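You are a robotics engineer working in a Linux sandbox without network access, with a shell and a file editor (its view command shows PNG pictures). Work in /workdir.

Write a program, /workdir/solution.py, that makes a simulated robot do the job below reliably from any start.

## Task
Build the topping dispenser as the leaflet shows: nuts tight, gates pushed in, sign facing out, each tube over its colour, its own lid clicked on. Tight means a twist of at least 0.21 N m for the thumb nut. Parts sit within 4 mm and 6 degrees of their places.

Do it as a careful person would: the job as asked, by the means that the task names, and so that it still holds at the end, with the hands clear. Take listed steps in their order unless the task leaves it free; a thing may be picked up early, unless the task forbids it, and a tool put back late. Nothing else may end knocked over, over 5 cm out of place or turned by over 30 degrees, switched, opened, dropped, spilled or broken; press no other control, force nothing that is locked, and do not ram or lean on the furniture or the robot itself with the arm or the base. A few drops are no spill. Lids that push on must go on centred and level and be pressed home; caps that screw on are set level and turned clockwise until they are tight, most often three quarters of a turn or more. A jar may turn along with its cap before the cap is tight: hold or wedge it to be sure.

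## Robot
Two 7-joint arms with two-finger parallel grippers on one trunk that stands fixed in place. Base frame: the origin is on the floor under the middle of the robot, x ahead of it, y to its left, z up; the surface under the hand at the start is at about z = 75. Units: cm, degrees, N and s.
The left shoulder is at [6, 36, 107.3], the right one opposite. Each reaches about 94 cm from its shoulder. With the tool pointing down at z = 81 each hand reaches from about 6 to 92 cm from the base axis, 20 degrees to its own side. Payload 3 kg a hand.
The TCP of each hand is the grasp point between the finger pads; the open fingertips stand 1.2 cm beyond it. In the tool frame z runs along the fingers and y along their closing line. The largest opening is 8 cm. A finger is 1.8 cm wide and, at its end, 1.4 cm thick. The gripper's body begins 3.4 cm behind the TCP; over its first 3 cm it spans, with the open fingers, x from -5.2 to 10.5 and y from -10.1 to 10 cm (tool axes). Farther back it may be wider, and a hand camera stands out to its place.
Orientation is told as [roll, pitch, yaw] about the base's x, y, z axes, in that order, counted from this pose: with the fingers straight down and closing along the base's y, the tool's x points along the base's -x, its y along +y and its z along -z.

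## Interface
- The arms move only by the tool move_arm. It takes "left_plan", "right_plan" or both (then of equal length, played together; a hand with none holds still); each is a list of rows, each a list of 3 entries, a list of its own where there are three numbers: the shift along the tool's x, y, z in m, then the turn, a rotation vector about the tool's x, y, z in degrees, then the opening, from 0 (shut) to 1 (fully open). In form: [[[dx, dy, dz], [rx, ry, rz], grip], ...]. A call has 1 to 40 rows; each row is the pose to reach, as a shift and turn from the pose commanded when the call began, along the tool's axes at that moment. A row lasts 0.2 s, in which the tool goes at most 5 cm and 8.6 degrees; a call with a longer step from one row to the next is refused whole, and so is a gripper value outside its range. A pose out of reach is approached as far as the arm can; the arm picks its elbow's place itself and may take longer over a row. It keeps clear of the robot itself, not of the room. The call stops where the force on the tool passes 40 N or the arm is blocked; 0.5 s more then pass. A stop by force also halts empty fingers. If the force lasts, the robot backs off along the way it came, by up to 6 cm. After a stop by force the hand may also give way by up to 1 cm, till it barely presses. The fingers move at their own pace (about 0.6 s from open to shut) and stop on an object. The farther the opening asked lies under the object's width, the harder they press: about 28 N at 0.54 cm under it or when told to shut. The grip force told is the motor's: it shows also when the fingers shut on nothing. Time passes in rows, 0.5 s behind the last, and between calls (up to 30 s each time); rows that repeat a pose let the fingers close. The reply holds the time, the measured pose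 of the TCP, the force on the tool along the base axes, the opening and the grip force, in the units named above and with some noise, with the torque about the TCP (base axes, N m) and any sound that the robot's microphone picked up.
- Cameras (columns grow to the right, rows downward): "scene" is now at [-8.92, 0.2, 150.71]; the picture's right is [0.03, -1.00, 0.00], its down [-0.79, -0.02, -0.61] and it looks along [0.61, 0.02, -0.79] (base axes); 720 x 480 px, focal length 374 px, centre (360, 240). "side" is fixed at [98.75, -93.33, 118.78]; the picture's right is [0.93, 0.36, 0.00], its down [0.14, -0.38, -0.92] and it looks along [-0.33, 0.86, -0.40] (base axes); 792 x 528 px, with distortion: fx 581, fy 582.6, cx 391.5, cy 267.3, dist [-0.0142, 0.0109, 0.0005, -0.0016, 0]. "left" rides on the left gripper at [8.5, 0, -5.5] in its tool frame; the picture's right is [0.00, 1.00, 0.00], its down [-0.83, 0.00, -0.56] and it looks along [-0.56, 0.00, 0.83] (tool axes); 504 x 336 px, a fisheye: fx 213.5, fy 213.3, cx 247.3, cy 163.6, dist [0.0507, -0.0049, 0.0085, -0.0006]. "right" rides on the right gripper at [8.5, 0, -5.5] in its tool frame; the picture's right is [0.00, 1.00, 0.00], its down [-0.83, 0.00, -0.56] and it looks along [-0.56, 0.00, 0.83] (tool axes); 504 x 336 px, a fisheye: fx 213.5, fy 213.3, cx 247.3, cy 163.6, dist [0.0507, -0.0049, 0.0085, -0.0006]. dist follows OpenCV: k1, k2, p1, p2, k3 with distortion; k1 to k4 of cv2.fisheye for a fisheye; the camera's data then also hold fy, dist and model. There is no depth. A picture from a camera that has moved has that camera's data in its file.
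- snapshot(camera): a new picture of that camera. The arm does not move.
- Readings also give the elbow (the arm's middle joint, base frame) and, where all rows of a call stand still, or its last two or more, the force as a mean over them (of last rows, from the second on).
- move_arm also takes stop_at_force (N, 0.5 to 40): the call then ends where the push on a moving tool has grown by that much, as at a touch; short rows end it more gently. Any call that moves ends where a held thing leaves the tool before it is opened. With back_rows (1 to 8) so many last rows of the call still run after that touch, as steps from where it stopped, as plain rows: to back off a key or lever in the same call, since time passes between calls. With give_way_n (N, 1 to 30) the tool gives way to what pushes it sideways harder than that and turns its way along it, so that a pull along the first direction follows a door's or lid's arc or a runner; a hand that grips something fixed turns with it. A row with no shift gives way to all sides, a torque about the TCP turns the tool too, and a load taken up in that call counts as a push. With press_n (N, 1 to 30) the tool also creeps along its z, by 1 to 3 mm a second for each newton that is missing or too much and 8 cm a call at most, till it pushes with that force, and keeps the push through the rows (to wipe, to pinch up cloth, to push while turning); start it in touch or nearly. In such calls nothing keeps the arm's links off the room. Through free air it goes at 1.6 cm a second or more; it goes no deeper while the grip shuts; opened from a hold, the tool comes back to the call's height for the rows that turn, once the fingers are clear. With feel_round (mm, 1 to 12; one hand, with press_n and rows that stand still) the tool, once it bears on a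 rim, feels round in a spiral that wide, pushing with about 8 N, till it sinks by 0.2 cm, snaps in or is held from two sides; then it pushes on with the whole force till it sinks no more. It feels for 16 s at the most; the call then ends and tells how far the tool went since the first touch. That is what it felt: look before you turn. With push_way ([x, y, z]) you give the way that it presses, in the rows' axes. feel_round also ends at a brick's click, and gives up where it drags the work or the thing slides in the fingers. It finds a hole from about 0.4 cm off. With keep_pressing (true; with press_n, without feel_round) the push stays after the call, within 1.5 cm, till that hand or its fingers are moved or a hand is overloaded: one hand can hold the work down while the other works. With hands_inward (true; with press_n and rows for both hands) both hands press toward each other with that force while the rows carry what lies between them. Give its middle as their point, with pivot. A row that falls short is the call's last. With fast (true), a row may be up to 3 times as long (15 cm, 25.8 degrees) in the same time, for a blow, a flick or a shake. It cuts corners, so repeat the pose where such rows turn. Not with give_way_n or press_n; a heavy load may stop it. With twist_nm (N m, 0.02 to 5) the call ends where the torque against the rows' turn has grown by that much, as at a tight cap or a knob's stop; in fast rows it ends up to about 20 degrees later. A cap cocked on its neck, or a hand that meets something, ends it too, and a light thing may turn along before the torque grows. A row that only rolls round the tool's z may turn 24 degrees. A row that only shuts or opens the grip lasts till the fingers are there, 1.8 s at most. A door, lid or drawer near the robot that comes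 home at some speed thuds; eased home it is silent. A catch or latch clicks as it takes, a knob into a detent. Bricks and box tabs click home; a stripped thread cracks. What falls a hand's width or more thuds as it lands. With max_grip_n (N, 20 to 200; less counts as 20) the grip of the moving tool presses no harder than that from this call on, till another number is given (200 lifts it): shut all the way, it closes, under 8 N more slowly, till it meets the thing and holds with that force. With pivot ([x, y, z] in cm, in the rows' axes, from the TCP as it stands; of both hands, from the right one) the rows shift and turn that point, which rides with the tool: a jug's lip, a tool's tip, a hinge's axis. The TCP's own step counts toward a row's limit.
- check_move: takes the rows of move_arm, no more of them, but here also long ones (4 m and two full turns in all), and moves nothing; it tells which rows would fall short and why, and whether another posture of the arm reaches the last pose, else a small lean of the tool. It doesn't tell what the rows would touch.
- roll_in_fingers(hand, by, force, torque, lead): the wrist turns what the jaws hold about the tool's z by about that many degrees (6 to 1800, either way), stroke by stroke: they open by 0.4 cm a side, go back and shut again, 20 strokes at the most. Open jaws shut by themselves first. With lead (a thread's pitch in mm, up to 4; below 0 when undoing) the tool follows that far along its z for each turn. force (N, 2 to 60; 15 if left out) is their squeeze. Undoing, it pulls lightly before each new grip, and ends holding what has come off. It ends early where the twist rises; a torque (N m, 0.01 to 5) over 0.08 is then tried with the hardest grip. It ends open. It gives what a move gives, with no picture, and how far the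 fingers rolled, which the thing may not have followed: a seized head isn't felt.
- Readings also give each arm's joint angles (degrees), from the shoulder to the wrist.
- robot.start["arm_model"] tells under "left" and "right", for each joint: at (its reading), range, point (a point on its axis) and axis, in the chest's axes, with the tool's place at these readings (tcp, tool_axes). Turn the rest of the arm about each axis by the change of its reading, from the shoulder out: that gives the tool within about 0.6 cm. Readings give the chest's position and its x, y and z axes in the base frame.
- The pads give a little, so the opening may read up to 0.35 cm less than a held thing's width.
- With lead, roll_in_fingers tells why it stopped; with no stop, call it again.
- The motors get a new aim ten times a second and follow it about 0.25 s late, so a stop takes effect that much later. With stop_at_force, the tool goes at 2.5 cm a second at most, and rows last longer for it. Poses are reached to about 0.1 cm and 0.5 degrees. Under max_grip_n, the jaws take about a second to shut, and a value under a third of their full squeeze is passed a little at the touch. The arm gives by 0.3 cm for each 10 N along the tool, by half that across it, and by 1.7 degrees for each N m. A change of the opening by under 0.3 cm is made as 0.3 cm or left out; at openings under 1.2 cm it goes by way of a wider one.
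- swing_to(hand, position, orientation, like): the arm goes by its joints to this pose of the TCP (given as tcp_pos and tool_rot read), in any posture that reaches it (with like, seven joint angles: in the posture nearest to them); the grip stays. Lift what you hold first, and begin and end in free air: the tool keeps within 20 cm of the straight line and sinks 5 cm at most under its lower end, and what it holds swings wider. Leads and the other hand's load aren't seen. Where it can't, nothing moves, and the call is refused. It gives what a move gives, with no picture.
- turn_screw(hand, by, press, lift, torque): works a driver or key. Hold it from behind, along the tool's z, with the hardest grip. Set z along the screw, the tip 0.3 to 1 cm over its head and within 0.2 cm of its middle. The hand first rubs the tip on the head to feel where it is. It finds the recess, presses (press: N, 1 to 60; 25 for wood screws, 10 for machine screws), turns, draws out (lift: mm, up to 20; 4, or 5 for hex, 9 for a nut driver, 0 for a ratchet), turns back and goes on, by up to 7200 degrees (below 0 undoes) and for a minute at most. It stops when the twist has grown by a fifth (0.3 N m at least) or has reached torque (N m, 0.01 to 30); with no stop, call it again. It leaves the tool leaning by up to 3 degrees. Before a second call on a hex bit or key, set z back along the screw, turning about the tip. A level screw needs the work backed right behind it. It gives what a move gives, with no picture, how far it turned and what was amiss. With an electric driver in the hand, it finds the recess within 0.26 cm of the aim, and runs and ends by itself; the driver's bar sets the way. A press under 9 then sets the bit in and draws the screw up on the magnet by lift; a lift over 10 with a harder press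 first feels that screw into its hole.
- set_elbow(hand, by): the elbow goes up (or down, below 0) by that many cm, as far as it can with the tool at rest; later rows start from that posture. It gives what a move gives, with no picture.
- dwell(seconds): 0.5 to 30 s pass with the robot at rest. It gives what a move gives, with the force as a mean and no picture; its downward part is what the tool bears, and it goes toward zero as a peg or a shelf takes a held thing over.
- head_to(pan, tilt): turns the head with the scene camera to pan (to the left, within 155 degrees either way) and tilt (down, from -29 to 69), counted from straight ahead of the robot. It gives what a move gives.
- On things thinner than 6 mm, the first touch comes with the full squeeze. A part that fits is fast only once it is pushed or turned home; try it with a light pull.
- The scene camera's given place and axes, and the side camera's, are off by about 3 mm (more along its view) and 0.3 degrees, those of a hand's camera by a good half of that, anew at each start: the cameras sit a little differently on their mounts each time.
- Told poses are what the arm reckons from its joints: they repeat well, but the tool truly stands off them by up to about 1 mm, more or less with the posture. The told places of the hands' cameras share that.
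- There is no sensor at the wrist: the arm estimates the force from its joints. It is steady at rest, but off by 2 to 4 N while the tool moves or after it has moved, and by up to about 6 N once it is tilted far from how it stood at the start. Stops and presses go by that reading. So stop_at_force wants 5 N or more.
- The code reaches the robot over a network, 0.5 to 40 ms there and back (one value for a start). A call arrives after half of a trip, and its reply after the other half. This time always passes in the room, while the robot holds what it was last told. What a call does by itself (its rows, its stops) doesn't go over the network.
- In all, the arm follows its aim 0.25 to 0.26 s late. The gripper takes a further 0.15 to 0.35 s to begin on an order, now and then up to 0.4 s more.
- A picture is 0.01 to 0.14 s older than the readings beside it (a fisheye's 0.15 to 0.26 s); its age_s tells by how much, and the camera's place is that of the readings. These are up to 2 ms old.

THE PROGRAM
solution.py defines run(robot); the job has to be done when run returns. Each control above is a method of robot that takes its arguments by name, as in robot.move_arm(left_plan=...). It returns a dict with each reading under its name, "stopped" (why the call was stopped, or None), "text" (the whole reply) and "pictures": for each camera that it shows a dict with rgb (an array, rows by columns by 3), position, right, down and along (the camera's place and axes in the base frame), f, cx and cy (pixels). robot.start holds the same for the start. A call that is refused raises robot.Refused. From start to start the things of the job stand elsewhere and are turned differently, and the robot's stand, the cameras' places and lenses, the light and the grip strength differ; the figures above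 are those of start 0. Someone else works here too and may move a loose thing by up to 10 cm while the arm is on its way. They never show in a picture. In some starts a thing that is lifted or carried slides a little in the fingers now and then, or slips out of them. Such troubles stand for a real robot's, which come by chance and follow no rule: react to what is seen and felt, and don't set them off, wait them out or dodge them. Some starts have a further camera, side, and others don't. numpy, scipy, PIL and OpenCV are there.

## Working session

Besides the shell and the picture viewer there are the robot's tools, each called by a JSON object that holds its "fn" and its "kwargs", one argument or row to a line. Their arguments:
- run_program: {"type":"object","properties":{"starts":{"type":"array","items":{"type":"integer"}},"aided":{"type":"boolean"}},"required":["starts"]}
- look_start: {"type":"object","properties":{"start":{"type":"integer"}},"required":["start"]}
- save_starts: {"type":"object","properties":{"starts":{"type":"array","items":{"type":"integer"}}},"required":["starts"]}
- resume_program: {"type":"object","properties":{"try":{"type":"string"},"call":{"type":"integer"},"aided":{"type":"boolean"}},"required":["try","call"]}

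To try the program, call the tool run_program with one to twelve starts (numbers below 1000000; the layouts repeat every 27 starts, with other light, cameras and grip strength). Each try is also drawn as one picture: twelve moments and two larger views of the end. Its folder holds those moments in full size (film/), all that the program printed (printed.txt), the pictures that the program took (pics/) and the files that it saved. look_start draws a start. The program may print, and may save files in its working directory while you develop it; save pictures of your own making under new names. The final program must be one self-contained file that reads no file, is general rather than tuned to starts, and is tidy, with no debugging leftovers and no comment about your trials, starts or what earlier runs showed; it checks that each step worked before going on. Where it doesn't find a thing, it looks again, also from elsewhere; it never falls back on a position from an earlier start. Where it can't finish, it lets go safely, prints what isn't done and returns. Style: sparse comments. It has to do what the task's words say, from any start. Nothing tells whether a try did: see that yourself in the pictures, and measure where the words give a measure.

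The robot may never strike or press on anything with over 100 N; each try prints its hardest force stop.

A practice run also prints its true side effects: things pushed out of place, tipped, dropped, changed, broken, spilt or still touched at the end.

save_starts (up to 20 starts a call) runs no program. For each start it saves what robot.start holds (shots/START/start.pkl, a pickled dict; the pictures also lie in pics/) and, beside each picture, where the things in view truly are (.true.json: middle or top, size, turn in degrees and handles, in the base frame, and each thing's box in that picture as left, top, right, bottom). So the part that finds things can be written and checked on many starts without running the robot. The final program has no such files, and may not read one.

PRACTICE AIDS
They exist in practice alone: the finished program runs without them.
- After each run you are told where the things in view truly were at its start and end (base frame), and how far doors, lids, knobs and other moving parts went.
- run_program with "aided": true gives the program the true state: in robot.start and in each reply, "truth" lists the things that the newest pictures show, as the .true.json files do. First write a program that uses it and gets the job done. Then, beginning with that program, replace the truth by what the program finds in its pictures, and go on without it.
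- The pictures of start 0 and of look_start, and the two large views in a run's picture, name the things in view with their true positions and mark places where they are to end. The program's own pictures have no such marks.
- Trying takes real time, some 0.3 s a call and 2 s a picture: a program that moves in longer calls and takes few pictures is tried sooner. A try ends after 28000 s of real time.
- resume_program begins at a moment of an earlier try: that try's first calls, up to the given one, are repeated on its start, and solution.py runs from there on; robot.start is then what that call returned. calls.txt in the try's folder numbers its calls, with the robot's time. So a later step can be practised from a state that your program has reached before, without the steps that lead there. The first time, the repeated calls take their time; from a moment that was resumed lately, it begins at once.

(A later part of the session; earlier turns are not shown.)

{"fn": "run_program", "kwargs": {
  "starts": [0,2,5,12,21,3,7,9,14,16,19,24]
}}

```text
start 0: the program crashed; ended at 21 s after 19 calls; force stops 0; side effects: none; picture: runs/043_start0/film.png
truly, at the start (base frame, cm): dispenser stand middle [70.8, -0.1, 80.9], turned -179.0 degrees; crumb tray middle [82.9, -37.0, 75.8], turned -98.0 degrees; dispenser bridge middle [50.0, -1.6, 75.8], turned 90.0 degrees; topping sign middle [59.5, -32.0, 76.9], turned 109.0 degrees; topping cup middle [27.1, -27.8, 76.6], turned -10.0 degrees; valve body middle [66.1, 27.7, 77.3], turned 3.0 degrees; slide gate middle [71.6, 31.1, 76.3], turned 95.0 degrees; chocolate chip tube middle [49.9, 46.7, 79.6], turned 102.0 degrees; topping cup middle [53.8, -49.3, 76.6], turned 108.0 degrees; valve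 body middle [77.1, 47.5, 77.7], turned -47.0 degrees; slide gate middle [78.1, 13.4, 76.3], turned -102.0 degrees; sprinkle tube middle [66.5, 16.2, 79.6], turned -163.0 degrees; topping cup middle [83.2, -15.0, 76.6], turned -126.0 degrees; valve body middle [86.4, 25.7, 77.7], turned 61.0 degrees; slide gate middle [80.7, 34.5, 76.3], turned -59.0 degrees; pistachio tube middle [40.8, 36.6, 79.6], turned -9.0 degrees
truly, at the end (base frame, cm): dispenser stand middle [70.8, -0.1, 80.9], turned -179.0 degrees; crumb tray middle [82.9, -37.0, 75.8], turned -98.0 degrees; dispenser bridge middle [50.0, -1.6, 75.8], turned 90.0 degrees; topping sign middle [59.5, -32.0, 76.9], turned 109.0 degrees; topping cup middle [27.1, -27.8, 76.6], turned -10.0 degrees; valve body middle [66.1, 27.7, 77.3], turned 3.0 degrees; slide gate middle [71.6, 31.1, 76.3], turned 95.0 degrees; chocolate chip tube middle [49.9, 46.7, 79.6], turned 102.0 degrees; topping cup middle [53.8, -49.3, 76.6], turned 108.0 degrees; valve body middle [77.1, 47.5, 77.7], turned -47.0 degrees; slide gate middle [78.1, 13.4, 76.3], turned -102.0 degrees; sprinkle tube middle [66.5, 16.2, 79.6], turned -163.0 degrees; topping cup middle [83.2, -15.0, 76.6], turned -126.0 degrees; valve body middle [86.4, 25.7, 77.7], turned 61.0 degrees; slide gate middle [80.7, 34.5, 76.3], turned -59.0 degrees; pistachio tube middle [40.8, 36.6, 79.6], turned -9.0 degrees
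Traceback (most recent call last):
  File "solution.py", line 3052, in run
    if 'rig' in _S: _flush(_S['rig'])
                    ~~~~~~^^^^^^^^^^^
  File "solution.py", line 3023, in _flush
    things=[(t.kind.name, t.pose, t.score, t.flavour) for t in [rig.bench.table, rig.bench.wall] + rig.bench.things] if rig.bench else None), f)
             ^^^^^^^^^^^
AttributeError: 'int' object has no attribute 'name'

start 2: the program crashed; ended at 23 s after 19 calls; force stops 0; side effects: none; picture: runs/043_start2/film.png
truly, at the start (base frame, cm): dispenser stand middle [69.0, -0.2, 80.9], turned 87.0 degrees; crumb tray middle [91.9, -23.6, 75.8], turned 122.0 degrees; dispenser bridge middle [57.5, 2.9, 75.8], turned 90.0 degrees; topping sign middle [74.3, -29.6, 76.9], turned 62.0 degrees; topping cup middle [58.5, -41.5, 76.6], turned -127.0 degrees; valve body middle [75.5, 23.3, 77.4], turned -170.0 degrees; slide gate middle [80.5, 26.9, 76.3], turned -102.0 degrees; chocolate chip tube middle [43.3, 51.5, 79.6], turned -75.0 degrees; topping cup middle [81.9, 6.3, 76.6], turned -176.0 degrees; valve body middle [46.3, 43.5, 77.7], turned 92.0 degrees; slide gate middle [86.4, 50.5, 76.3], turned -169.0 degrees; sprinkle tube middle [89.8, 35.0, 79.6], turned -22.0 degrees; topping cup middle [43.3, -32.5, 76.6], turned 101.0 degrees; valve body middle [74.6, 35.5, 77.7], turned -105.0 degrees; slide gate middle [84.1, 20.2, 76.3], turned -64.0 degrees; pistachio tube middle [55.9, 54.1, 79.6], turned 82.0 degrees
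truly, at the end (base frame, cm): dispenser stand middle [69.0, -0.2, 80.9], turned 87.0 degrees; crumb tray middle [91.9, -23.6, 75.8], turned 122.0 degrees; dispenser bridge middle [57.5, 2.9, 75.8], turned 90.0 degrees; topping sign middle [74.3, -29.6, 76.9], turned 62.0 degrees; topping cup middle [58.5, -41.5, 76.6], turned -127.0 degrees; valve body middle [75.5, 23.3, 77.4], turned -170.0 degrees; slide gate middle [80.5, 26.9, 76.3], turned -102.0 degrees; chocolate chip tube middle [43.3, 51.5, 79.6], turned -75.0 degrees; topping cup middle [81.9, 6.3, 76.6], turned -176.0 degrees; valve body middle [46.3, 43.5, 77.7], turned 92.0 degrees; slide gate middle [86.4, 50.5, 76.3], turned -169.0 degrees; sprinkle tube middle [89.8, 35.0, 79.6], turned -22.0 degrees; topping cup middle [43.3, -32.5, 76.6], turned 101.0 degrees; valve body middle [74.6, 35.5, 77.7], turned -105.0 degrees; slide gate middle [84.1, 20.2, 76.3], turned -64.0 degrees; pistachio tube middle [55.9, 54.1, 79.6], turned 82.0 degrees
Traceback (most recent call last):
  File "solution.py", line 3052, in run
    if 'rig' in _S: _flush(_S['rig'])
                    ~~~~~~^^^^^^^^^^^
  File "solution.py", line 3023, in _flush
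    things=[(t.kind.name, t.pose, t.score, t.flavour) for t in [rig.bench.table, rig.bench.wall] + rig.bench.things] if rig.bench else None), f)
             ^^^^^^^^^^^
AttributeError: 'int' object has no attribute 'name'

start 5: the program crashed; ended at 23 s after 19 calls; force stops 0; side effects: none; picture: runs/043_start5/film.png
truly, at the start (base frame, cm): dispenser stand middle [84.1, -10.3, 80.9], turned -9.0 degrees; crumb tray middle [77.3, -33.6, 75.8], turned -61.0 degrees; dispenser bridge middle [49.3, 3.8, 75.8], turned 87.0 degrees; topping sign middle [61.6, -29.2, 76.9], turned 110.0 degrees; topping cup middle [34.2, -35.7, 76.6], turned 26.0 degrees; valve body middle [70.9, 9.4, 77.7], turned -178.0 degrees; slide gate middle [63.1, 15.9, 76.3], turned -81.0 degrees; chocolate chip tube middle [72.6, 29.6, 79.6], turned 26.0 degrees; topping cup middle [55.8, -43.9, 76.6], turned 150.0 degrees; valve body middle [71.2, 41.8, 77.7], turned 8.0 degrees; slide gate middle [80.7, 32.4, 76.3], turned -6.0 degrees; sprinkle tube middle [50.0, 26.2, 80.3], turned 90.0 degrees; topping cup middle [61.9, 6.7, 76.6], turned -176.0 degrees; valve body middle [40.8, 34.5, 77.7], turned -163.0 degrees; slide gate middle [46.3, 51.6, 76.3], turned 82.0 degrees; pistachio tube middle [62.3, 55.0, 77.5], turned 167.0 degrees
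truly, at the end (base frame, cm): dispenser stand middle [84.1, -10.3, 80.9], turned -9.0 degrees; crumb tray middle [77.3, -33.6, 75.8], turned -61.0 degrees; dispenser bridge middle [49.3, 3.8, 75.8], turned 87.0 degrees; topping sign middle [61.6, -29.2, 76.9], turned 110.0 degrees; topping cup middle [34.2, -35.7, 76.6], turned 26.0 degrees; valve body middle [70.9, 9.4, 77.7], turned -178.0 degrees; slide gate middle [63.1, 15.9, 76.3], turned -81.0 degrees; chocolate chip tube middle [72.6, 29.6, 79.6], turned 26.0 degrees; topping cup middle [55.8, -43.9, 76.6], turned 150.0 degrees; valve body middle [71.2, 41.8, 77.7], turned 8.0 degrees; slide gate middle [80.7, 32.4, 76.3], turned -6.0 degrees; sprinkle tube middle [50.0, 26.2, 80.3], turned 90.0 degrees; topping cup middle [61.9, 6.7, 76.6], turned -176.0 degrees; valve body middle [40.8, 34.5, 77.7], turned -163.0 degrees; slide gate middle [46.3, 51.6, 76.3], turned 82.0 degrees; pistachio tube middle [62.3, 55.0, 77.5], turned 167.0 degrees
Traceback (most recent call last):
  File "solution.py", line 3052, in run
    if 'rig' in _S: _flush(_S['rig'])
                    ~~~~~~^^^^^^^^^^^
  File "solution.py", line 3023, in _flush
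    things=[(t.kind.name, t.pose, t.score, t.flavour) for t in [rig.bench.table, rig.bench.wall] + rig.bench.things] if rig.bench else None), f)
             ^^^^^^^^^^^
AttributeError: 'int' object has no attribute 'name'

start 12: the program crashed; ended at 21 s after 19 calls; force stops 0; side effects: none; picture: runs/043_start12/film.png
truly, at the start (base frame, cm): dispenser stand middle [65.2, 8.4, 80.9], turned 90.0 degrees; crumb tray middle [79.7, -28.6, 75.8], turned -117.0 degrees; dispenser bridge middle [53.2, 10.0, 75.8], turned 89.0 degrees; topping sign middle [56.0, -20.7, 76.9], turned 85.0 degrees; topping cup middle [77.3, -10.1, 76.6], turned 22.0 degrees; valve body middle [50.4, 56.3, 77.4], turned 12.0 degrees; slide gate middle [78.9, 24.0, 76.3], turned 32.0 degrees; chocolate chip tube middle [77.9, 60.4, 79.6], turned -55.0 degrees; topping cup middle [45.9, -27.7, 76.6], turned -70.0 degrees; valve body middle [31.6, 51.0, 77.7], turned -108.0 degrees; slide gate middle [79.3, 48.8, 76.3], turned -89.0 degrees; sprinkle tube middle [36.7, 41.0, 79.6], turned 115.0 degrees; topping cup middle [30.8, -17.5, 76.6], turned 22.0 degrees; valve body middle [76.5, 10.7, 77.7], turned 20.0 degrees; slide gate middle [66.4, 46.5, 76.3], turned 168.0 degrees; pistachio tube middle [50.0, 39.4, 80.3], turned 90.0 degrees
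truly, at the end (base frame, cm): dispenser stand middle [65.2, 8.4, 80.9], turned 90.0 degrees; crumb tray middle [79.7, -28.6, 75.8], turned -117.0 degrees; dispenser bridge middle [53.2, 10.0, 75.8], turned 89.0 degrees; topping sign middle [56.0, -20.7, 76.9], turned 85.0 degrees; topping cup middle [77.3, -10.1, 76.6], turned 22.0 degrees; valve body middle [50.4, 56.3, 77.4], turned 12.0 degrees; slide gate middle [78.9, 24.0, 76.3], turned 32.0 degrees; chocolate chip tube middle [77.9, 60.4, 79.6], turned -55.0 degrees; topping cup middle [45.9, -27.7, 76.6], turned -70.0 degrees; valve body middle [31.6, 51.0, 77.7], turned -108.0 degrees; slide gate middle [79.3, 48.8, 76.3], turned -89.0 degrees; sprinkle tube middle [36.7, 41.0, 79.6], turned 115.0 degrees; topping cup middle [30.8, -17.5, 76.6], turned 22.0 degrees; valve body middle [76.5, 10.7, 77.7], turned 20.0 degrees; slide gate middle [66.4, 46.5, 76.3], turned 168.0 degrees; pistachio tube middle [50.0, 39.4, 80.3], turned 90.0 degrees
Traceback (most recent call last):
  File "solution.py", line 3052, in run
    if 'rig' in _S: _flush(_S['rig'])
                    ~~~~~~^^^^^^^^^^^
  File "solution.py", line 3023, in _flush
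    things=[(t.kind.name, t.pose, t.score, t.flavour) for t in [rig.bench.table, rig.bench.wall] + rig.bench.things] if rig.bench else None), f)
             ^^^^^^^^^^^
AttributeError: 'int' object has no attribute 'name'

start 21: the program crashed; ended at 21 s after 19 calls; force stops 0; side effects: none; picture: runs/043_start21/film.png
truly, at the start (base frame, cm): dispenser stand middle [65.2, 8.4, 80.9], turned 90.0 degrees; crumb tray middle [79.8, -25.9, 75.8], turned -83.0 degrees; dispenser bridge middle [50.3, 7.9, 75.8], turned 90.0 degrees; topping sign middle [65.4, -26.6, 76.9], turned 121.0 degrees; topping cup middle [33.6, -19.8, 76.6], turned 138.0 degrees; valve body middle [84.9, 18.1, 77.7], turned 165.0 degrees; slide gate middle [56.4, 15.1, 76.3], turned 179.0 degrees; chocolate chip tube middle [46.6, 59.5, 79.6], turned 159.0 degrees; topping cup middle [52.6, -20.8, 76.6], turned -11.0 degrees; valve body middle [65.0, 58.4, 77.7], turned 56.0 degrees; slide gate middle [90.7, 30.2, 76.3], turned 176.0 degrees; sprinkle tube middle [37.4, 40.7, 79.6], turned 162.0 degrees; topping cup middle [88.1, 5.8, 76.6], turned -8.0 degrees; valve body middle [70.0, 35.3, 77.4], turned -127.0 degrees; slide gate middle [76.6, 43.0, 76.3], turned -116.0 degrees; pistachio tube middle [37.5, 51.1, 79.6], turned 87.0 degrees
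truly, at the end (base frame, cm): dispenser stand middle [65.2, 8.4, 80.9], turned 90.0 degrees; crumb tray middle [79.8, -25.9, 75.8], turned -83.0 degrees; dispenser bridge middle [50.3, 7.9, 75.8], turned 90.0 degrees; topping sign middle [65.4, -26.6, 76.9], turned 121.0 degrees; topping cup middle [33.6, -19.8, 76.6], turned 138.0 degrees; valve body middle [84.9, 18.1, 77.7], turned 165.0 degrees; slide gate middle [56.4, 15.1, 76.3], turned 179.0 degrees; chocolate chip tube middle [46.6, 59.5, 79.6], turned 159.0 degrees; topping cup middle [52.6, -20.8, 76.6], turned -11.0 degrees; valve body middle [65.0, 58.4, 77.7], turned 56.0 degrees; slide gate middle [90.7, 30.2, 76.3], turned 176.0 degrees; sprinkle tube middle [37.4, 40.7, 79.6], turned 162.0 degrees; topping cup middle [88.1, 5.8, 76.6], turned -8.0 degrees; valve body middle [70.0, 35.3, 77.4], turned -127.0 degrees; slide gate middle [76.6, 43.0, 76.3], turned -116.0 degrees; pistachio tube middle [37.5, 51.1, 79.6], turned 87.0 degrees
Traceback (most recent call last):
  File "solution.py", line 3052, in run
    if 'rig' in _S: _flush(_S['rig'])
                    ~~~~~~^^^^^^^^^^^
  File "solution.py", line 3023, in _flush
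    things=[(t.kind.name, t.pose, t.score, t.flavour) for t in [rig.bench.table, rig.bench.wall] + rig.bench.things] if rig.bench else None), f)
             ^^^^^^^^^^^
AttributeError: 'int' object has no attribute 'name'

start 3: the program crashed; ended at 23 s after 19 calls; force stops 0; side effects: none; picture: runs/043_start3/film.png
truly, at the start (base frame, cm): dispenser stand middle [75.0, 7.7, 80.9], turned 48.0 degrees; crumb tray middle [74.5, -24.9, 75.8], turned -96.0 degrees; dispenser bridge middle [50.1, 8.4, 75.8], turned 83.0 degrees; topping sign middle [61.9, -24.5, 76.9], turned 108.0 degrees; topping cup middle [49.5, -38.6, 76.6], turned 88.0 degrees; valve body middle [58.0, 31.2, 78.3], turned 90.0 degrees; slide gate middle [69.5, 36.8, 76.3], turned 116.0 degrees; chocolate chip tube middle [46.1, 54.4, 79.6], turned -83.0 degrees; topping cup middle [33.9, -19.1, 76.6], turned 21.0 degrees; valve body middle [39.2, 39.1, 77.7], turned 153.0 degrees; slide gate middle [39.5, 46.6, 76.3], turned -66.0 degrees; sprinkle tube middle [58.2, 58.4, 79.6], turned 71.0 degrees; topping cup middle [43.4, -22.4, 76.6], turned -149.0 degrees; valve body middle [83.0, 40.6, 77.7], turned -113.0 degrees; slide gate middle [72.3, 56.2, 76.3], turned -27.0 degrees; pistachio tube middle [68.2, 46.9, 79.6], turned -106.0 degrees
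truly, at the end (base frame, cm): dispenser stand middle [75.0, 7.7, 80.9], turned 48.0 degrees; crumb tray middle [74.5, -24.9, 75.8], turned -96.0 degrees; dispenser bridge middle [50.1, 8.4, 75.8], turned 83.0 degrees; topping sign middle [61.9, -24.5, 76.9], turned 108.0 degrees; topping cup middle [49.5, -38.6, 76.6], turned 88.0 degrees; valve body middle [58.0, 31.2, 78.3], turned 90.0 degrees; slide gate middle [69.5, 36.8, 76.3], turned 116.0 degrees; chocolate chip tube middle [46.1, 54.4, 79.6], turned -83.0 degrees; topping cup middle [33.9, -19.1, 76.6], turned 21.0 degrees; valve body middle [39.2, 39.1, 77.7], turned 153.0 degrees; slide gate middle [39.5, 46.6, 76.3], turned -66.0 degrees; sprinkle tube middle [58.2, 58.4, 79.6], turned 71.0 degrees; topping cup middle [43.4, -22.4, 76.6], turned -149.0 degrees; valve body middle [83.0, 40.6, 77.7], turned -113.0 degrees; slide gate middle [72.3, 56.2, 76.3], turned -27.0 degrees; pistachio tube middle [68.2, 46.9, 79.6], turned -106.0 degrees
Traceback (most recent call last):
  File "solution.py", line 3052, in run
    if 'rig' in _S: _flush(_S['rig'])
                    ~~~~~~^^^^^^^^^^^
  File "solution.py", line 3023, in _flush
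    things=[(t.kind.name, t.pose, t.score, t.flavour) for t in [rig.bench.table, rig.bench.wall] + rig.bench.things] if rig.bench else None), f)
             ^^^^^^^^^^^
AttributeError: 'int' object has no attribute 'name'

start 7: the program crashed; ended at 21 s after 19 calls; force stops 0; side effects: none; picture: runs/043_start7/film.png
truly, at the start (base frame, cm): dispenser stand middle [63.2, -21.1, 80.9], turned -88.0 degrees; crumb tray middle [45.5, 2.2, 75.8], turned -118.0 degrees; dispenser bridge middle [75.3, -22.7, 75.8], turned -90.0 degrees; topping sign middle [64.5, 8.5, 76.9], turned -85.0 degrees; topping cup middle [53.0, 20.5, 76.6], turned -110.0 degrees; valve body middle [65.5, -46.0, 78.3], turned -89.0 degrees; slide gate middle [51.8, -75.4, 76.3], turned -88.0 degrees; chocolate chip tube middle [87.8, -58.8, 79.6], turned -13.0 degrees; topping cup middle [74.8, 0.9, 76.6], turned 148.0 degrees; valve body middle [55.6, -48.2, 77.7], turned -25.0 degrees; slide gate middle [51.2, -29.2, 76.3], turned -111.0 degrees; sprinkle tube middle [44.5, -47.9, 79.6], turned 83.0 degrees; topping cup middle [50.1, -16.0, 76.6], turned 103.0 degrees; valve body middle [86.9, -70.6, 77.7], turned 108.0 degrees; slide gate middle [47.1, -59.1, 76.3], turned -142.0 degrees; pistachio tube middle [68.6, -75.4, 79.6], turned -40.0 degrees
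truly, at the end (base frame, cm): dispenser stand middle [63.2, -21.1, 80.9], turned -88.0 degrees; crumb tray middle [45.5, 2.2, 75.8], turned -118.0 degrees; dispenser bridge middle [75.3, -22.7, 75.8], turned -90.0 degrees; topping sign middle [64.5, 8.5, 76.9], turned -85.0 degrees; topping cup middle [53.0, 20.5, 76.6], turned -110.0 degrees; valve body middle [65.5, -46.0, 78.3], turned -89.0 degrees; slide gate middle [51.8, -75.4, 76.3], turned -88.0 degrees; chocolate chip tube middle [87.8, -58.8, 79.6], turned -13.0 degrees; topping cup middle [74.8, 0.9, 76.6], turned 148.0 degrees; valve body middle [55.6, -48.2, 77.7], turned -25.0 degrees; slide gate middle [51.2, -29.2, 76.3], turned -111.0 degrees; sprinkle tube middle [44.5, -47.9, 79.6], turned 83.0 degrees; topping cup middle [50.1, -16.0, 76.6], turned 103.0 degrees; valve body middle [86.9, -70.6, 77.7], turned 108.0 degrees; slide gate middle [47.1, -59.1, 76.3], turned -142.0 degrees; pistachio tube middle [68.6, -75.4, 79.6], turned -40.0 degrees
Traceback (most recent call last):
  File "solution.py", line 3052, in run
    if 'rig' in _S: _flush(_S['rig'])
                    ~~~~~~^^^^^^^^^^^
  File "solution.py", line 3023, in _flush
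    things=[(t.kind.name, t.pose, t.score, t.flavour) for t in [rig.bench.table, rig.bench.wall] + rig.bench.things] if rig.bench else None), f)
             ^^^^^^^^^^^
AttributeError: 'int' object has no attribute 'name'

start 9: the program crashed; ended at 21 s after 19 calls; force stops 0; side effects: none; picture: runs/043_start9/film.png
truly, at the start (base frame, cm): dispenser stand middle [57.2, -19.0, 80.9], turned -90.0 degrees; crumb tray middle [45.4, 5.3, 75.8], turned 165.0 degrees; dispenser bridge middle [70.9, -24.1, 75.8], turned -93.0 degrees; topping sign middle [65.4, 6.9, 76.9], turned -89.0 degrees; topping cup middle [69.7, 22.7, 76.6], turned -87.0 degrees; valve body middle [40.7, -55.5, 77.7], turned -177.0 degrees; slide gate middle [54.7, -52.9, 76.3], turned -80.0 degrees; chocolate chip tube middle [52.3, -75.6, 79.6], turned -169.0 degrees; topping cup middle [75.7, 30.1, 76.6], turned 176.0 degrees; valve body middle [62.4, -76.7, 77.7], turned 157.0 degrees; slide gate middle [39.4, -33.7, 76.3], turned -113.0 degrees; sprinkle tube middle [75.0, -46.2, 80.3], turned -90.0 degrees; topping cup middle [43.0, -17.5, 76.6], turned -82.0 degrees; valve body middle [52.7, -41.5, 77.7], turned 96.0 degrees; slide gate middle [47.8, -62.9, 76.3], turned 153.0 degrees; pistachio tube middle [73.5, -72.5, 79.6], turned -97.0 degrees
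truly, at the end (base frame, cm): dispenser stand middle [57.2, -19.0, 80.9], turned -90.0 degrees; crumb tray middle [45.4, 5.3, 75.8], turned 165.0 degrees; dispenser bridge middle [70.9, -24.1, 75.8], turned -93.0 degrees; topping sign middle [65.4, 6.9, 76.9], turned -89.0 degrees; topping cup middle [69.7, 22.7, 76.6], turned -87.0 degrees; valve body middle [40.7, -55.5, 77.7], turned -177.0 degrees; slide gate middle [54.7, -52.9, 76.3], turned -80.0 degrees; chocolate chip tube middle [52.3, -75.6, 79.6], turned -169.0 degrees; topping cup middle [75.7, 30.1, 76.6], turned 176.0 degrees; valve body middle [62.4, -76.7, 77.7], turned 157.0 degrees; slide gate middle [39.4, -33.7, 76.3], turned -113.0 degrees; sprinkle tube middle [75.0, -46.2, 80.3], turned -90.0 degrees; topping cup middle [43.0, -17.5, 76.6], turned -82.0 degrees; valve body middle [52.7, -41.5, 77.7], turned 96.0 degrees; slide gate middle [47.8, -62.9, 76.3], turned 153.0 degrees; pistachio tube middle [73.5, -72.5, 79.6], turned -97.0 degrees
Traceback (most recent call last):
  File "solution.py", line 3052, in run
    if 'rig' in _S: _flush(_S['rig'])
                    ~~~~~~^^^^^^^^^^^
  File "solution.py", line 3023, in _flush
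    things=[(t.kind.name, t.pose, t.score, t.flavour) for t in [rig.bench.table, rig.bench.wall] + rig.bench.things] if rig.bench else None), f)
             ^^^^^^^^^^^
AttributeError: 'int' object has no attribute 'name'

start 14: the program crashed; ended at 21 s after 19 calls; force stops 0; side effects: none; picture: runs/043_start14/film.png
truly, at the start (base frame, cm): dispenser stand middle [83.5, 9.8, 80.9], turned 155.0 degrees; crumb tray middle [79.4, -20.2, 75.8], turned 163.0 degrees; dispenser bridge middle [48.8, 8.5, 75.8], turned 87.0 degrees; topping sign middle [60.5, -23.7, 76.9], turned 84.0 degrees; topping cup middle [47.6, -32.5, 76.6], turned 96.0 degrees; valve body middle [76.9, 38.6, 77.7], turned 126.0 degrees; slide gate middle [71.3, 54.9, 76.3], turned 89.0 degrees; chocolate chip tube middle [50.8, 48.1, 80.3], turned 93.0 degrees; topping cup middle [51.0, -43.5, 76.6], turned 96.0 degrees; valve body middle [39.2, 51.3, 77.7], turned -84.0 degrees; slide gate middle [61.6, 57.3, 76.3], turned -124.0 degrees; sprinkle tube middle [87.0, 36.2, 79.6], turned -12.0 degrees; topping cup middle [48.0, -12.4, 76.6], turned -21.0 degrees; valve body middle [58.7, 48.5, 78.3], turned 93.0 degrees; slide gate middle [82.3, 46.2, 76.3], turned 112.0 degrees; pistachio tube middle [51.2, 39.9, 80.3], turned 93.0 degrees
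truly, at the end (base frame, cm): dispenser stand middle [83.5, 9.8, 80.9], turned 155.0 degrees; crumb tray middle [79.4, -20.2, 75.8], turned 163.0 degrees; dispenser bridge middle [48.8, 8.5, 75.8], turned 87.0 degrees; topping sign middle [60.5, -23.7, 76.9], turned 84.0 degrees; topping cup middle [47.6, -32.5, 76.6], turned 96.0 degrees; valve body middle [76.9, 38.6, 77.7], turned 126.0 degrees; slide gate middle [71.3, 54.9, 76.3], turned 89.0 degrees; chocolate chip tube middle [50.8, 48.1, 80.3], turned 93.0 degrees; topping cup middle [51.0, -43.5, 76.6], turned 96.0 degrees; valve body middle [39.2, 51.3, 77.7], turned -84.0 degrees; slide gate middle [61.6, 57.3, 76.3], turned -124.0 degrees; sprinkle tube middle [87.0, 36.2, 79.6], turned -12.0 degrees; topping cup middle [48.0, -12.4, 76.6], turned -21.0 degrees; valve body middle [58.7, 48.5, 78.3], turned 93.0 degrees; slide gate middle [82.3, 46.2, 76.3], turned 112.0 degrees; pistachio tube middle [51.2, 39.9, 80.3], turned 93.0 degrees
Traceback (most recent call last):
  File "solution.py", line 3052, in run
    if 'rig' in _S: _flush(_S['rig'])
                    ~~~~~~^^^^^^^^^^^
  File "solution.py", line 3023, in _flush
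    things=[(t.kind.name, t.pose, t.score, t.flavour) for t in [rig.bench.table, rig.bench.wall] + rig.bench.things] if rig.bench else None), f)
             ^^^^^^^^^^^
AttributeError: 'int' object has no attribute 'name'

start 16: the program crashed; ended at 23 s after 19 calls; force stops 0; side effects: none; picture: runs/043_start16/film.png
truly, at the start (base frame, cm): dispenser stand middle [61.3, 6.9, 80.9], turned 87.0 degrees; crumb tray middle [83.0, -14.0, 75.8], turned -7.0 degrees; dispenser bridge middle [50.0, 8.4, 75.8], turned 90.0 degrees; topping sign middle [61.2, -21.7, 76.9], turned 91.0 degrees; topping cup middle [78.9, -29.7, 76.6], turned -176.0 degrees; valve body middle [40.5, 42.0, 77.7], turned -135.0 degrees; slide gate middle [68.3, 38.7, 76.3], turned 126.0 degrees; chocolate chip tube middle [70.7, 30.5, 79.6], turned 90.0 degrees; topping cup middle [30.7, -17.1, 76.6], turned -118.0 degrees; valve body middle [91.5, 29.5, 77.7], turned -136.0 degrees; slide gate middle [91.1, 43.4, 76.3], turned -149.0 degrees; sprinkle tube middle [51.4, 30.4, 80.3], turned 93.0 degrees; topping cup middle [44.1, -25.9, 76.6], turned 153.0 degrees; valve body middle [55.9, 55.3, 77.7], turned 174.0 degrees; slide gate middle [79.7, 51.4, 76.3], turned -28.0 degrees; pistachio tube middle [89.4, 20.7, 79.6], turned 56.0 degrees
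truly, at the end (base frame, cm): dispenser stand middle [61.3, 6.9, 80.9], turned 87.0 degrees; crumb tray middle [83.0, -14.0, 75.8], turned -7.0 degrees; dispenser bridge middle [50.0, 8.4, 75.8], turned 90.0 degrees; topping sign middle [61.2, -21.7, 76.9], turned 91.0 degrees; topping cup middle [78.9, -29.7, 76.6], turned -176.0 degrees; valve body middle [40.5, 42.0, 77.7], turned -135.0 degrees; slide gate middle [68.3, 38.7, 76.3], turned 126.0 degrees; chocolate chip tube middle [70.7, 30.5, 79.6], turned 90.0 degrees; topping cup middle [30.7, -17.1, 76.6], turned -118.0 degrees; valve body middle [91.5, 29.5, 77.7], turned -136.0 degrees; slide gate middle [91.1, 43.4, 76.3], turned -149.0 degrees; sprinkle tube middle [51.4, 30.4, 80.3], turned 93.0 degrees; topping cup middle [44.1, -25.9, 76.6], turned 153.0 degrees; valve body middle [55.9, 55.3, 77.7], turned 174.0 degrees; slide gate middle [79.7, 51.4, 76.3], turned -28.0 degrees; pistachio tube middle [89.4, 20.7, 79.6], turned 56.0 degrees
Traceback (most recent call last):
  File "solution.py", line 3052, in run
    if 'rig' in _S: _flush(_S['rig'])
                    ~~~~~~^^^^^^^^^^^
  File "solution.py", line 3023, in _flush
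    things=[(t.kind.name, t.pose, t.score, t.flavour) for t in [rig.bench.table, rig.bench.wall] + rig.bench.things] if rig.bench else None), f)
             ^^^^^^^^^^^
AttributeError: 'int' object has no attribute 'name'

start 19: the program crashed; ended at 22 s after 19 calls; force stops 0; side effects: none; picture: runs/043_start19/film.png
truly, at the start (base frame, cm): dispenser stand middle [65.6, 9.3, 80.9], turned 95.0 degrees; crumb tray middle [82.2, -17.1, 75.8], turned 165.0 degrees; dispenser bridge middle [47.2, 7.6, 75.8], turned 92.0 degrees; topping sign middle [61.1, -18.8, 76.9], turned 95.0 degrees; topping cup middle [53.9, -35.9, 76.6], turned -153.0 degrees; valve body middle [63.0, 62.1, 77.7], turned 100.0 degrees; slide gate middle [82.7, 27.3, 76.3], turned -168.0 degrees; chocolate chip tube middle [38.1, 54.9, 79.6], turned 163.0 degrees; topping cup middle [45.5, -22.7, 76.6], turned 62.0 degrees; valve body middle [70.0, 54.5, 77.7], turned 176.0 degrees; slide gate middle [82.0, 36.4, 76.3], turned 177.0 degrees; sprinkle tube middle [38.6, 40.1, 79.6], turned -120.0 degrees; topping cup middle [41.4, -13.9, 76.6], turned 133.0 degrees; valve body middle [58.0, 47.6, 78.3], turned 90.0 degrees; slide gate middle [81.3, 45.3, 76.3], turned -170.0 degrees; pistachio tube middle [50.0, 39.4, 80.3], turned 90.0 degrees
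truly, at the end (base frame, cm): dispenser stand middle [65.6, 9.3, 80.9], turned 95.0 degrees; crumb tray middle [82.2, -17.1, 75.8], turned 165.0 degrees; dispenser bridge middle [47.2, 7.6, 75.8], turned 92.0 degrees; topping sign middle [61.1, -18.8, 76.9], turned 95.0 degrees; topping cup middle [53.9, -35.9, 76.6], turned -153.0 degrees; valve body middle [63.0, 62.1, 77.7], turned 100.0 degrees; slide gate middle [82.7, 27.3, 76.3], turned -168.0 degrees; chocolate chip tube middle [38.1, 54.9, 79.6], turned 163.0 degrees; topping cup middle [45.5, -22.7, 76.6], turned 62.0 degrees; valve body middle [70.0, 54.5, 77.7], turned 176.0 degrees; slide gate middle [82.0, 36.4, 76.3], turned 177.0 degrees; sprinkle tube middle [38.6, 40.1, 79.6], turned -120.0 degrees; topping cup middle [41.4, -13.9, 76.6], turned 133.0 degrees; valve body middle [58.0, 47.6, 78.3], turned 90.0 degrees; slide gate middle [81.3, 45.3, 76.3], turned -170.0 degrees; pistachio tube middle [50.0, 39.4, 80.3], turned 90.0 degrees
Traceback (most recent call last):
  File "solution.py", line 3052, in run
    if 'rig' in _S: _flush(_S['rig'])
                    ~~~~~~^^^^^^^^^^^
  File "solution.py", line 3023, in _flush
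    things=[(t.kind.name, t.pose, t.score, t.flavour) for t in [rig.bench.table, rig.bench.wall] + rig.bench.things] if rig.bench else None), f)
             ^^^^^^^^^^^
AttributeError: 'int' object has no attribute 'name'

start 24: the program crashed; ended at 22 s after 19 calls; force stops 0; side effects: none; picture: runs/043_start24/film.png
truly, at the start (base frame, cm): dispenser stand middle [73.5, 8.6, 80.9], turned 143.0 degrees; crumb tray middle [76.6, -17.4, 75.8], turned 144.0 degrees; dispenser bridge middle [49.2, 3.5, 75.8], turned 93.0 degrees; topping sign middle [56.5, -22.9, 76.9], turned 105.0 degrees; topping cup middle [58.5, -39.1, 76.6], turned 101.0 degrees; valve body middle [65.5, 53.1, 77.7], turned -86.0 degrees; slide gate middle [73.4, 37.4, 76.3], turned 92.0 degrees; chocolate chip tube middle [43.2, 50.6, 79.6], turned -177.0 degrees; topping cup middle [39.5, -11.9, 76.6], turned -73.0 degrees; valve body middle [62.1, 61.0, 77.7], turned -148.0 degrees; slide gate middle [74.8, 44.5, 76.3], turned 127.0 degrees; sprinkle tube middle [50.0, 31.2, 80.3], turned 90.0 degrees; topping cup middle [47.8, -19.8, 76.6], turned -51.0 degrees; valve body middle [84.2, 56.3, 77.7], turned 71.0 degrees; slide gate middle [68.1, 30.1, 76.3], turned -69.0 degrees; pistachio tube middle [39.2, 41.8, 79.6], turned 136.0 degrees
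truly, at the end (base frame, cm): dispenser stand middle [73.5, 8.6, 80.9], turned 143.0 degrees; crumb tray middle [76.6, -17.4, 75.8], turned 144.0 degrees; dispenser bridge middle [49.2, 3.5, 75.8], turned 93.0 degrees; topping sign middle [56.5, -22.9, 76.9], turned 105.0 degrees; topping cup middle [58.5, -39.1, 76.6], turned 101.0 degrees; valve body middle [65.5, 53.1, 77.7], turned -86.0 degrees; slide gate middle [73.4, 37.4, 76.3], turned 92.0 degrees; chocolate chip tube middle [43.2, 50.6, 79.6], turned -177.0 degrees; topping cup middle [39.5, -11.9, 76.6], turned -73.0 degrees; valve body middle [62.1, 61.0, 77.7], turned -148.0 degrees; slide gate middle [74.8, 44.5, 76.3], turned 127.0 degrees; sprinkle tube middle [50.0, 31.2, 80.3], turned 90.0 degrees; topping cup middle [47.8, -19.8, 76.6], turned -51.0 degrees; valve body middle [84.2, 56.3, 77.7], turned 71.0 degrees; slide gate middle [68.1, 30.1, 76.3], turned -69.0 degrees; pistachio tube middle [39.2, 41.8, 79.6], turned 136.0 degrees
Traceback (most recent call last):
  File "solution.py", line 3052, in run
    if 'rig' in _S: _flush(_S['rig'])
                    ~~~~~~^^^^^^^^^^^
  File "solution.py", line 3023, in _flush
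    things=[(t.kind.name, t.pose, t.score, t.flavour) for t in [rig.bench.table, rig.bench.wall] + rig.bench.things] if rig.bench else None), f)
             ^^^^^^^^^^^
AttributeError: 'int' object has no attribute 'name'
```

```bash
cd /workdir; grep -h -E "RESULT|TROUBLE|TIME UP" runs/043_*/log.txt | cut -c1-260; grep -E "STEP|TROUBLE" runs/042_start134/log.txt | tail -12 | cut -c1-200
```

```text
[19 76s] TROUBLE on.py", line 1573, in rooms
[19 76s] TROUBLE .py", line 3101, in _nbuild
[19 76s] TROUBLE .py", line 3101, in _nbuild
[19 76s] TROUBLE .py", line 3101, in _nbuild
[19 76s] TROUBLE .py", line 3101, in _nbuild
[19 75s] TROUBLE on.py", line 1573, in rooms
[19 75s] TROUBLE .py", line 3101, in _nbuild
[19 75s] TROUBLE .py", line 3101, in _nbuild
[19 75s] TROUBLE .py", line 3101, in _nbuild
[19 75s] TROUBLE .py", line 3101, in _nbuild
[19 65s] TROUBLE on.py", line 1573, in rooms
[19 65s] TROUBLE .py", line 3101, in _nbuild
[19 65s] TROUBLE .py", line 3101, in _nbuild
[19 65s] TROUBLE .py", line 3101, in _nbuild
[19 65s] TROUBLE .py", line 3101, in _nbuild
[19 82s] TROUBLE on.py", line 1573, in rooms
[19 82s] TROUBLE .py", line 3101, in _nbuild
[19 82s] TROUBLE .py", line 3101, in _nbuild
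[19 82s] TROUBLE .py", line 3101, in _nbuild
[19 82s] TROUBLE .py", line 3101, in _nbuild
[19 70s] TROUBLE on.py", line 1573, in rooms
[19 70s] TROUBLE .py", line 3101, in _nbuild
[19 70s] TROUBLE .py", line 3101, in _nbuild
[19 70s] TROUBLE .py", line 3101, in _nbuild
[19 70s] TROUBLE .py", line 3101, in _nbuild
[19 83s] TROUBLE on.py", line 1573, in rooms
[19 83s] TROUBLE .py", line 3101, in _nbuild
[19 83s] TROUBLE .py", line 3101, in _nbuild
[19 83s] TROUBLE .py", line 3101, in _nbuild
[19 83s] TROUBLE .py", line 3101, in _nbuild
[19 72s] TROUBLE on.py", line 1573, in rooms
[19 72s] TROUBLE .py", line 3101, in _nbuild
[19 72s] TROUBLE .py", line 3101, in _nbuild
[19 72s] TROUBLE .py", line 3101, in _nbuild
[19 72s] TROUBLE .py", line 3101, in _nbuild
[19 69s] TROUBLE on.py", line 1573, in rooms
[19 69s] TROUBLE .py", line 3101, in _nbuild
[19 69s] TROUBLE .py", line 3101, in _nbuild
[19 69s] TROUBLE .py", line 3101, in _nbuild
[19 69s] TROUBLE .py", line 3101, in _nbuild
[19 83s] TROUBLE on.py", line 1573, in rooms
[19 83s] TROUBLE .py", line 3101, in _nbuild
[19 83s] TROUBLE .py", line 3101, in _nbuild
[19 83s] TROUBLE .py", line 3101, in _nbuild
[19 83s] TROUBLE .py", line 3101, in _nbuild
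[19 87s] TROUBLE on.py", line 1573, in rooms
[19 87s] TROUBLE .py", line 3101, in _nbuild
[19 87s] TROUBLE .py", line 3101, in _nbuild
[19 87s] TROUBLE .py", line 3101, in _nbuild
[19 87s] TROUBLE .py", line 3101, in _nbuild
[19 67s] TROUBLE on.py", line 1573, in rooms
[19 67s] TROUBLE .py", line 3101, in _nbuild
[19 67s] TROUBLE .py", line 3101, in _nbuild
[19 67s] TROUBLE .py", line 3101, in _nbuild
[19 67s] TROUBLE .py", line 3101, in _nbuild
[19 82s] TROUBLE on.py", line 1573, in rooms
[19 82s] TROUBLE .py", line 3101, in _nbuild
[19 82s] TROUBLE .py", line 3101, in _nbuild
[19 82s] TROUBLE .py", line 3101, in _nbuild
[19 82s] TROUBLE .py", line 3101, in _nbuild
[415 1890s] STEP 11 valve body
[438 1952s] STEP 12 slide gate
[513 2374s] STEP 13 slide gate
[571 2655s] STEP 14 slide gate
[621 2962s] STEP 15 tube
[646 3037s] STEP 16 tube
[668 3107s] STEP 17 tube
[690 3160s] STEP 18 brown lid
[720 3343s] STEP 19 pink lid
[748 3542s] STEP 20 green lid
[776 3660s] STEP 21 sign
[800 5631s] TROUBLE there is no way to take the sign holder
```

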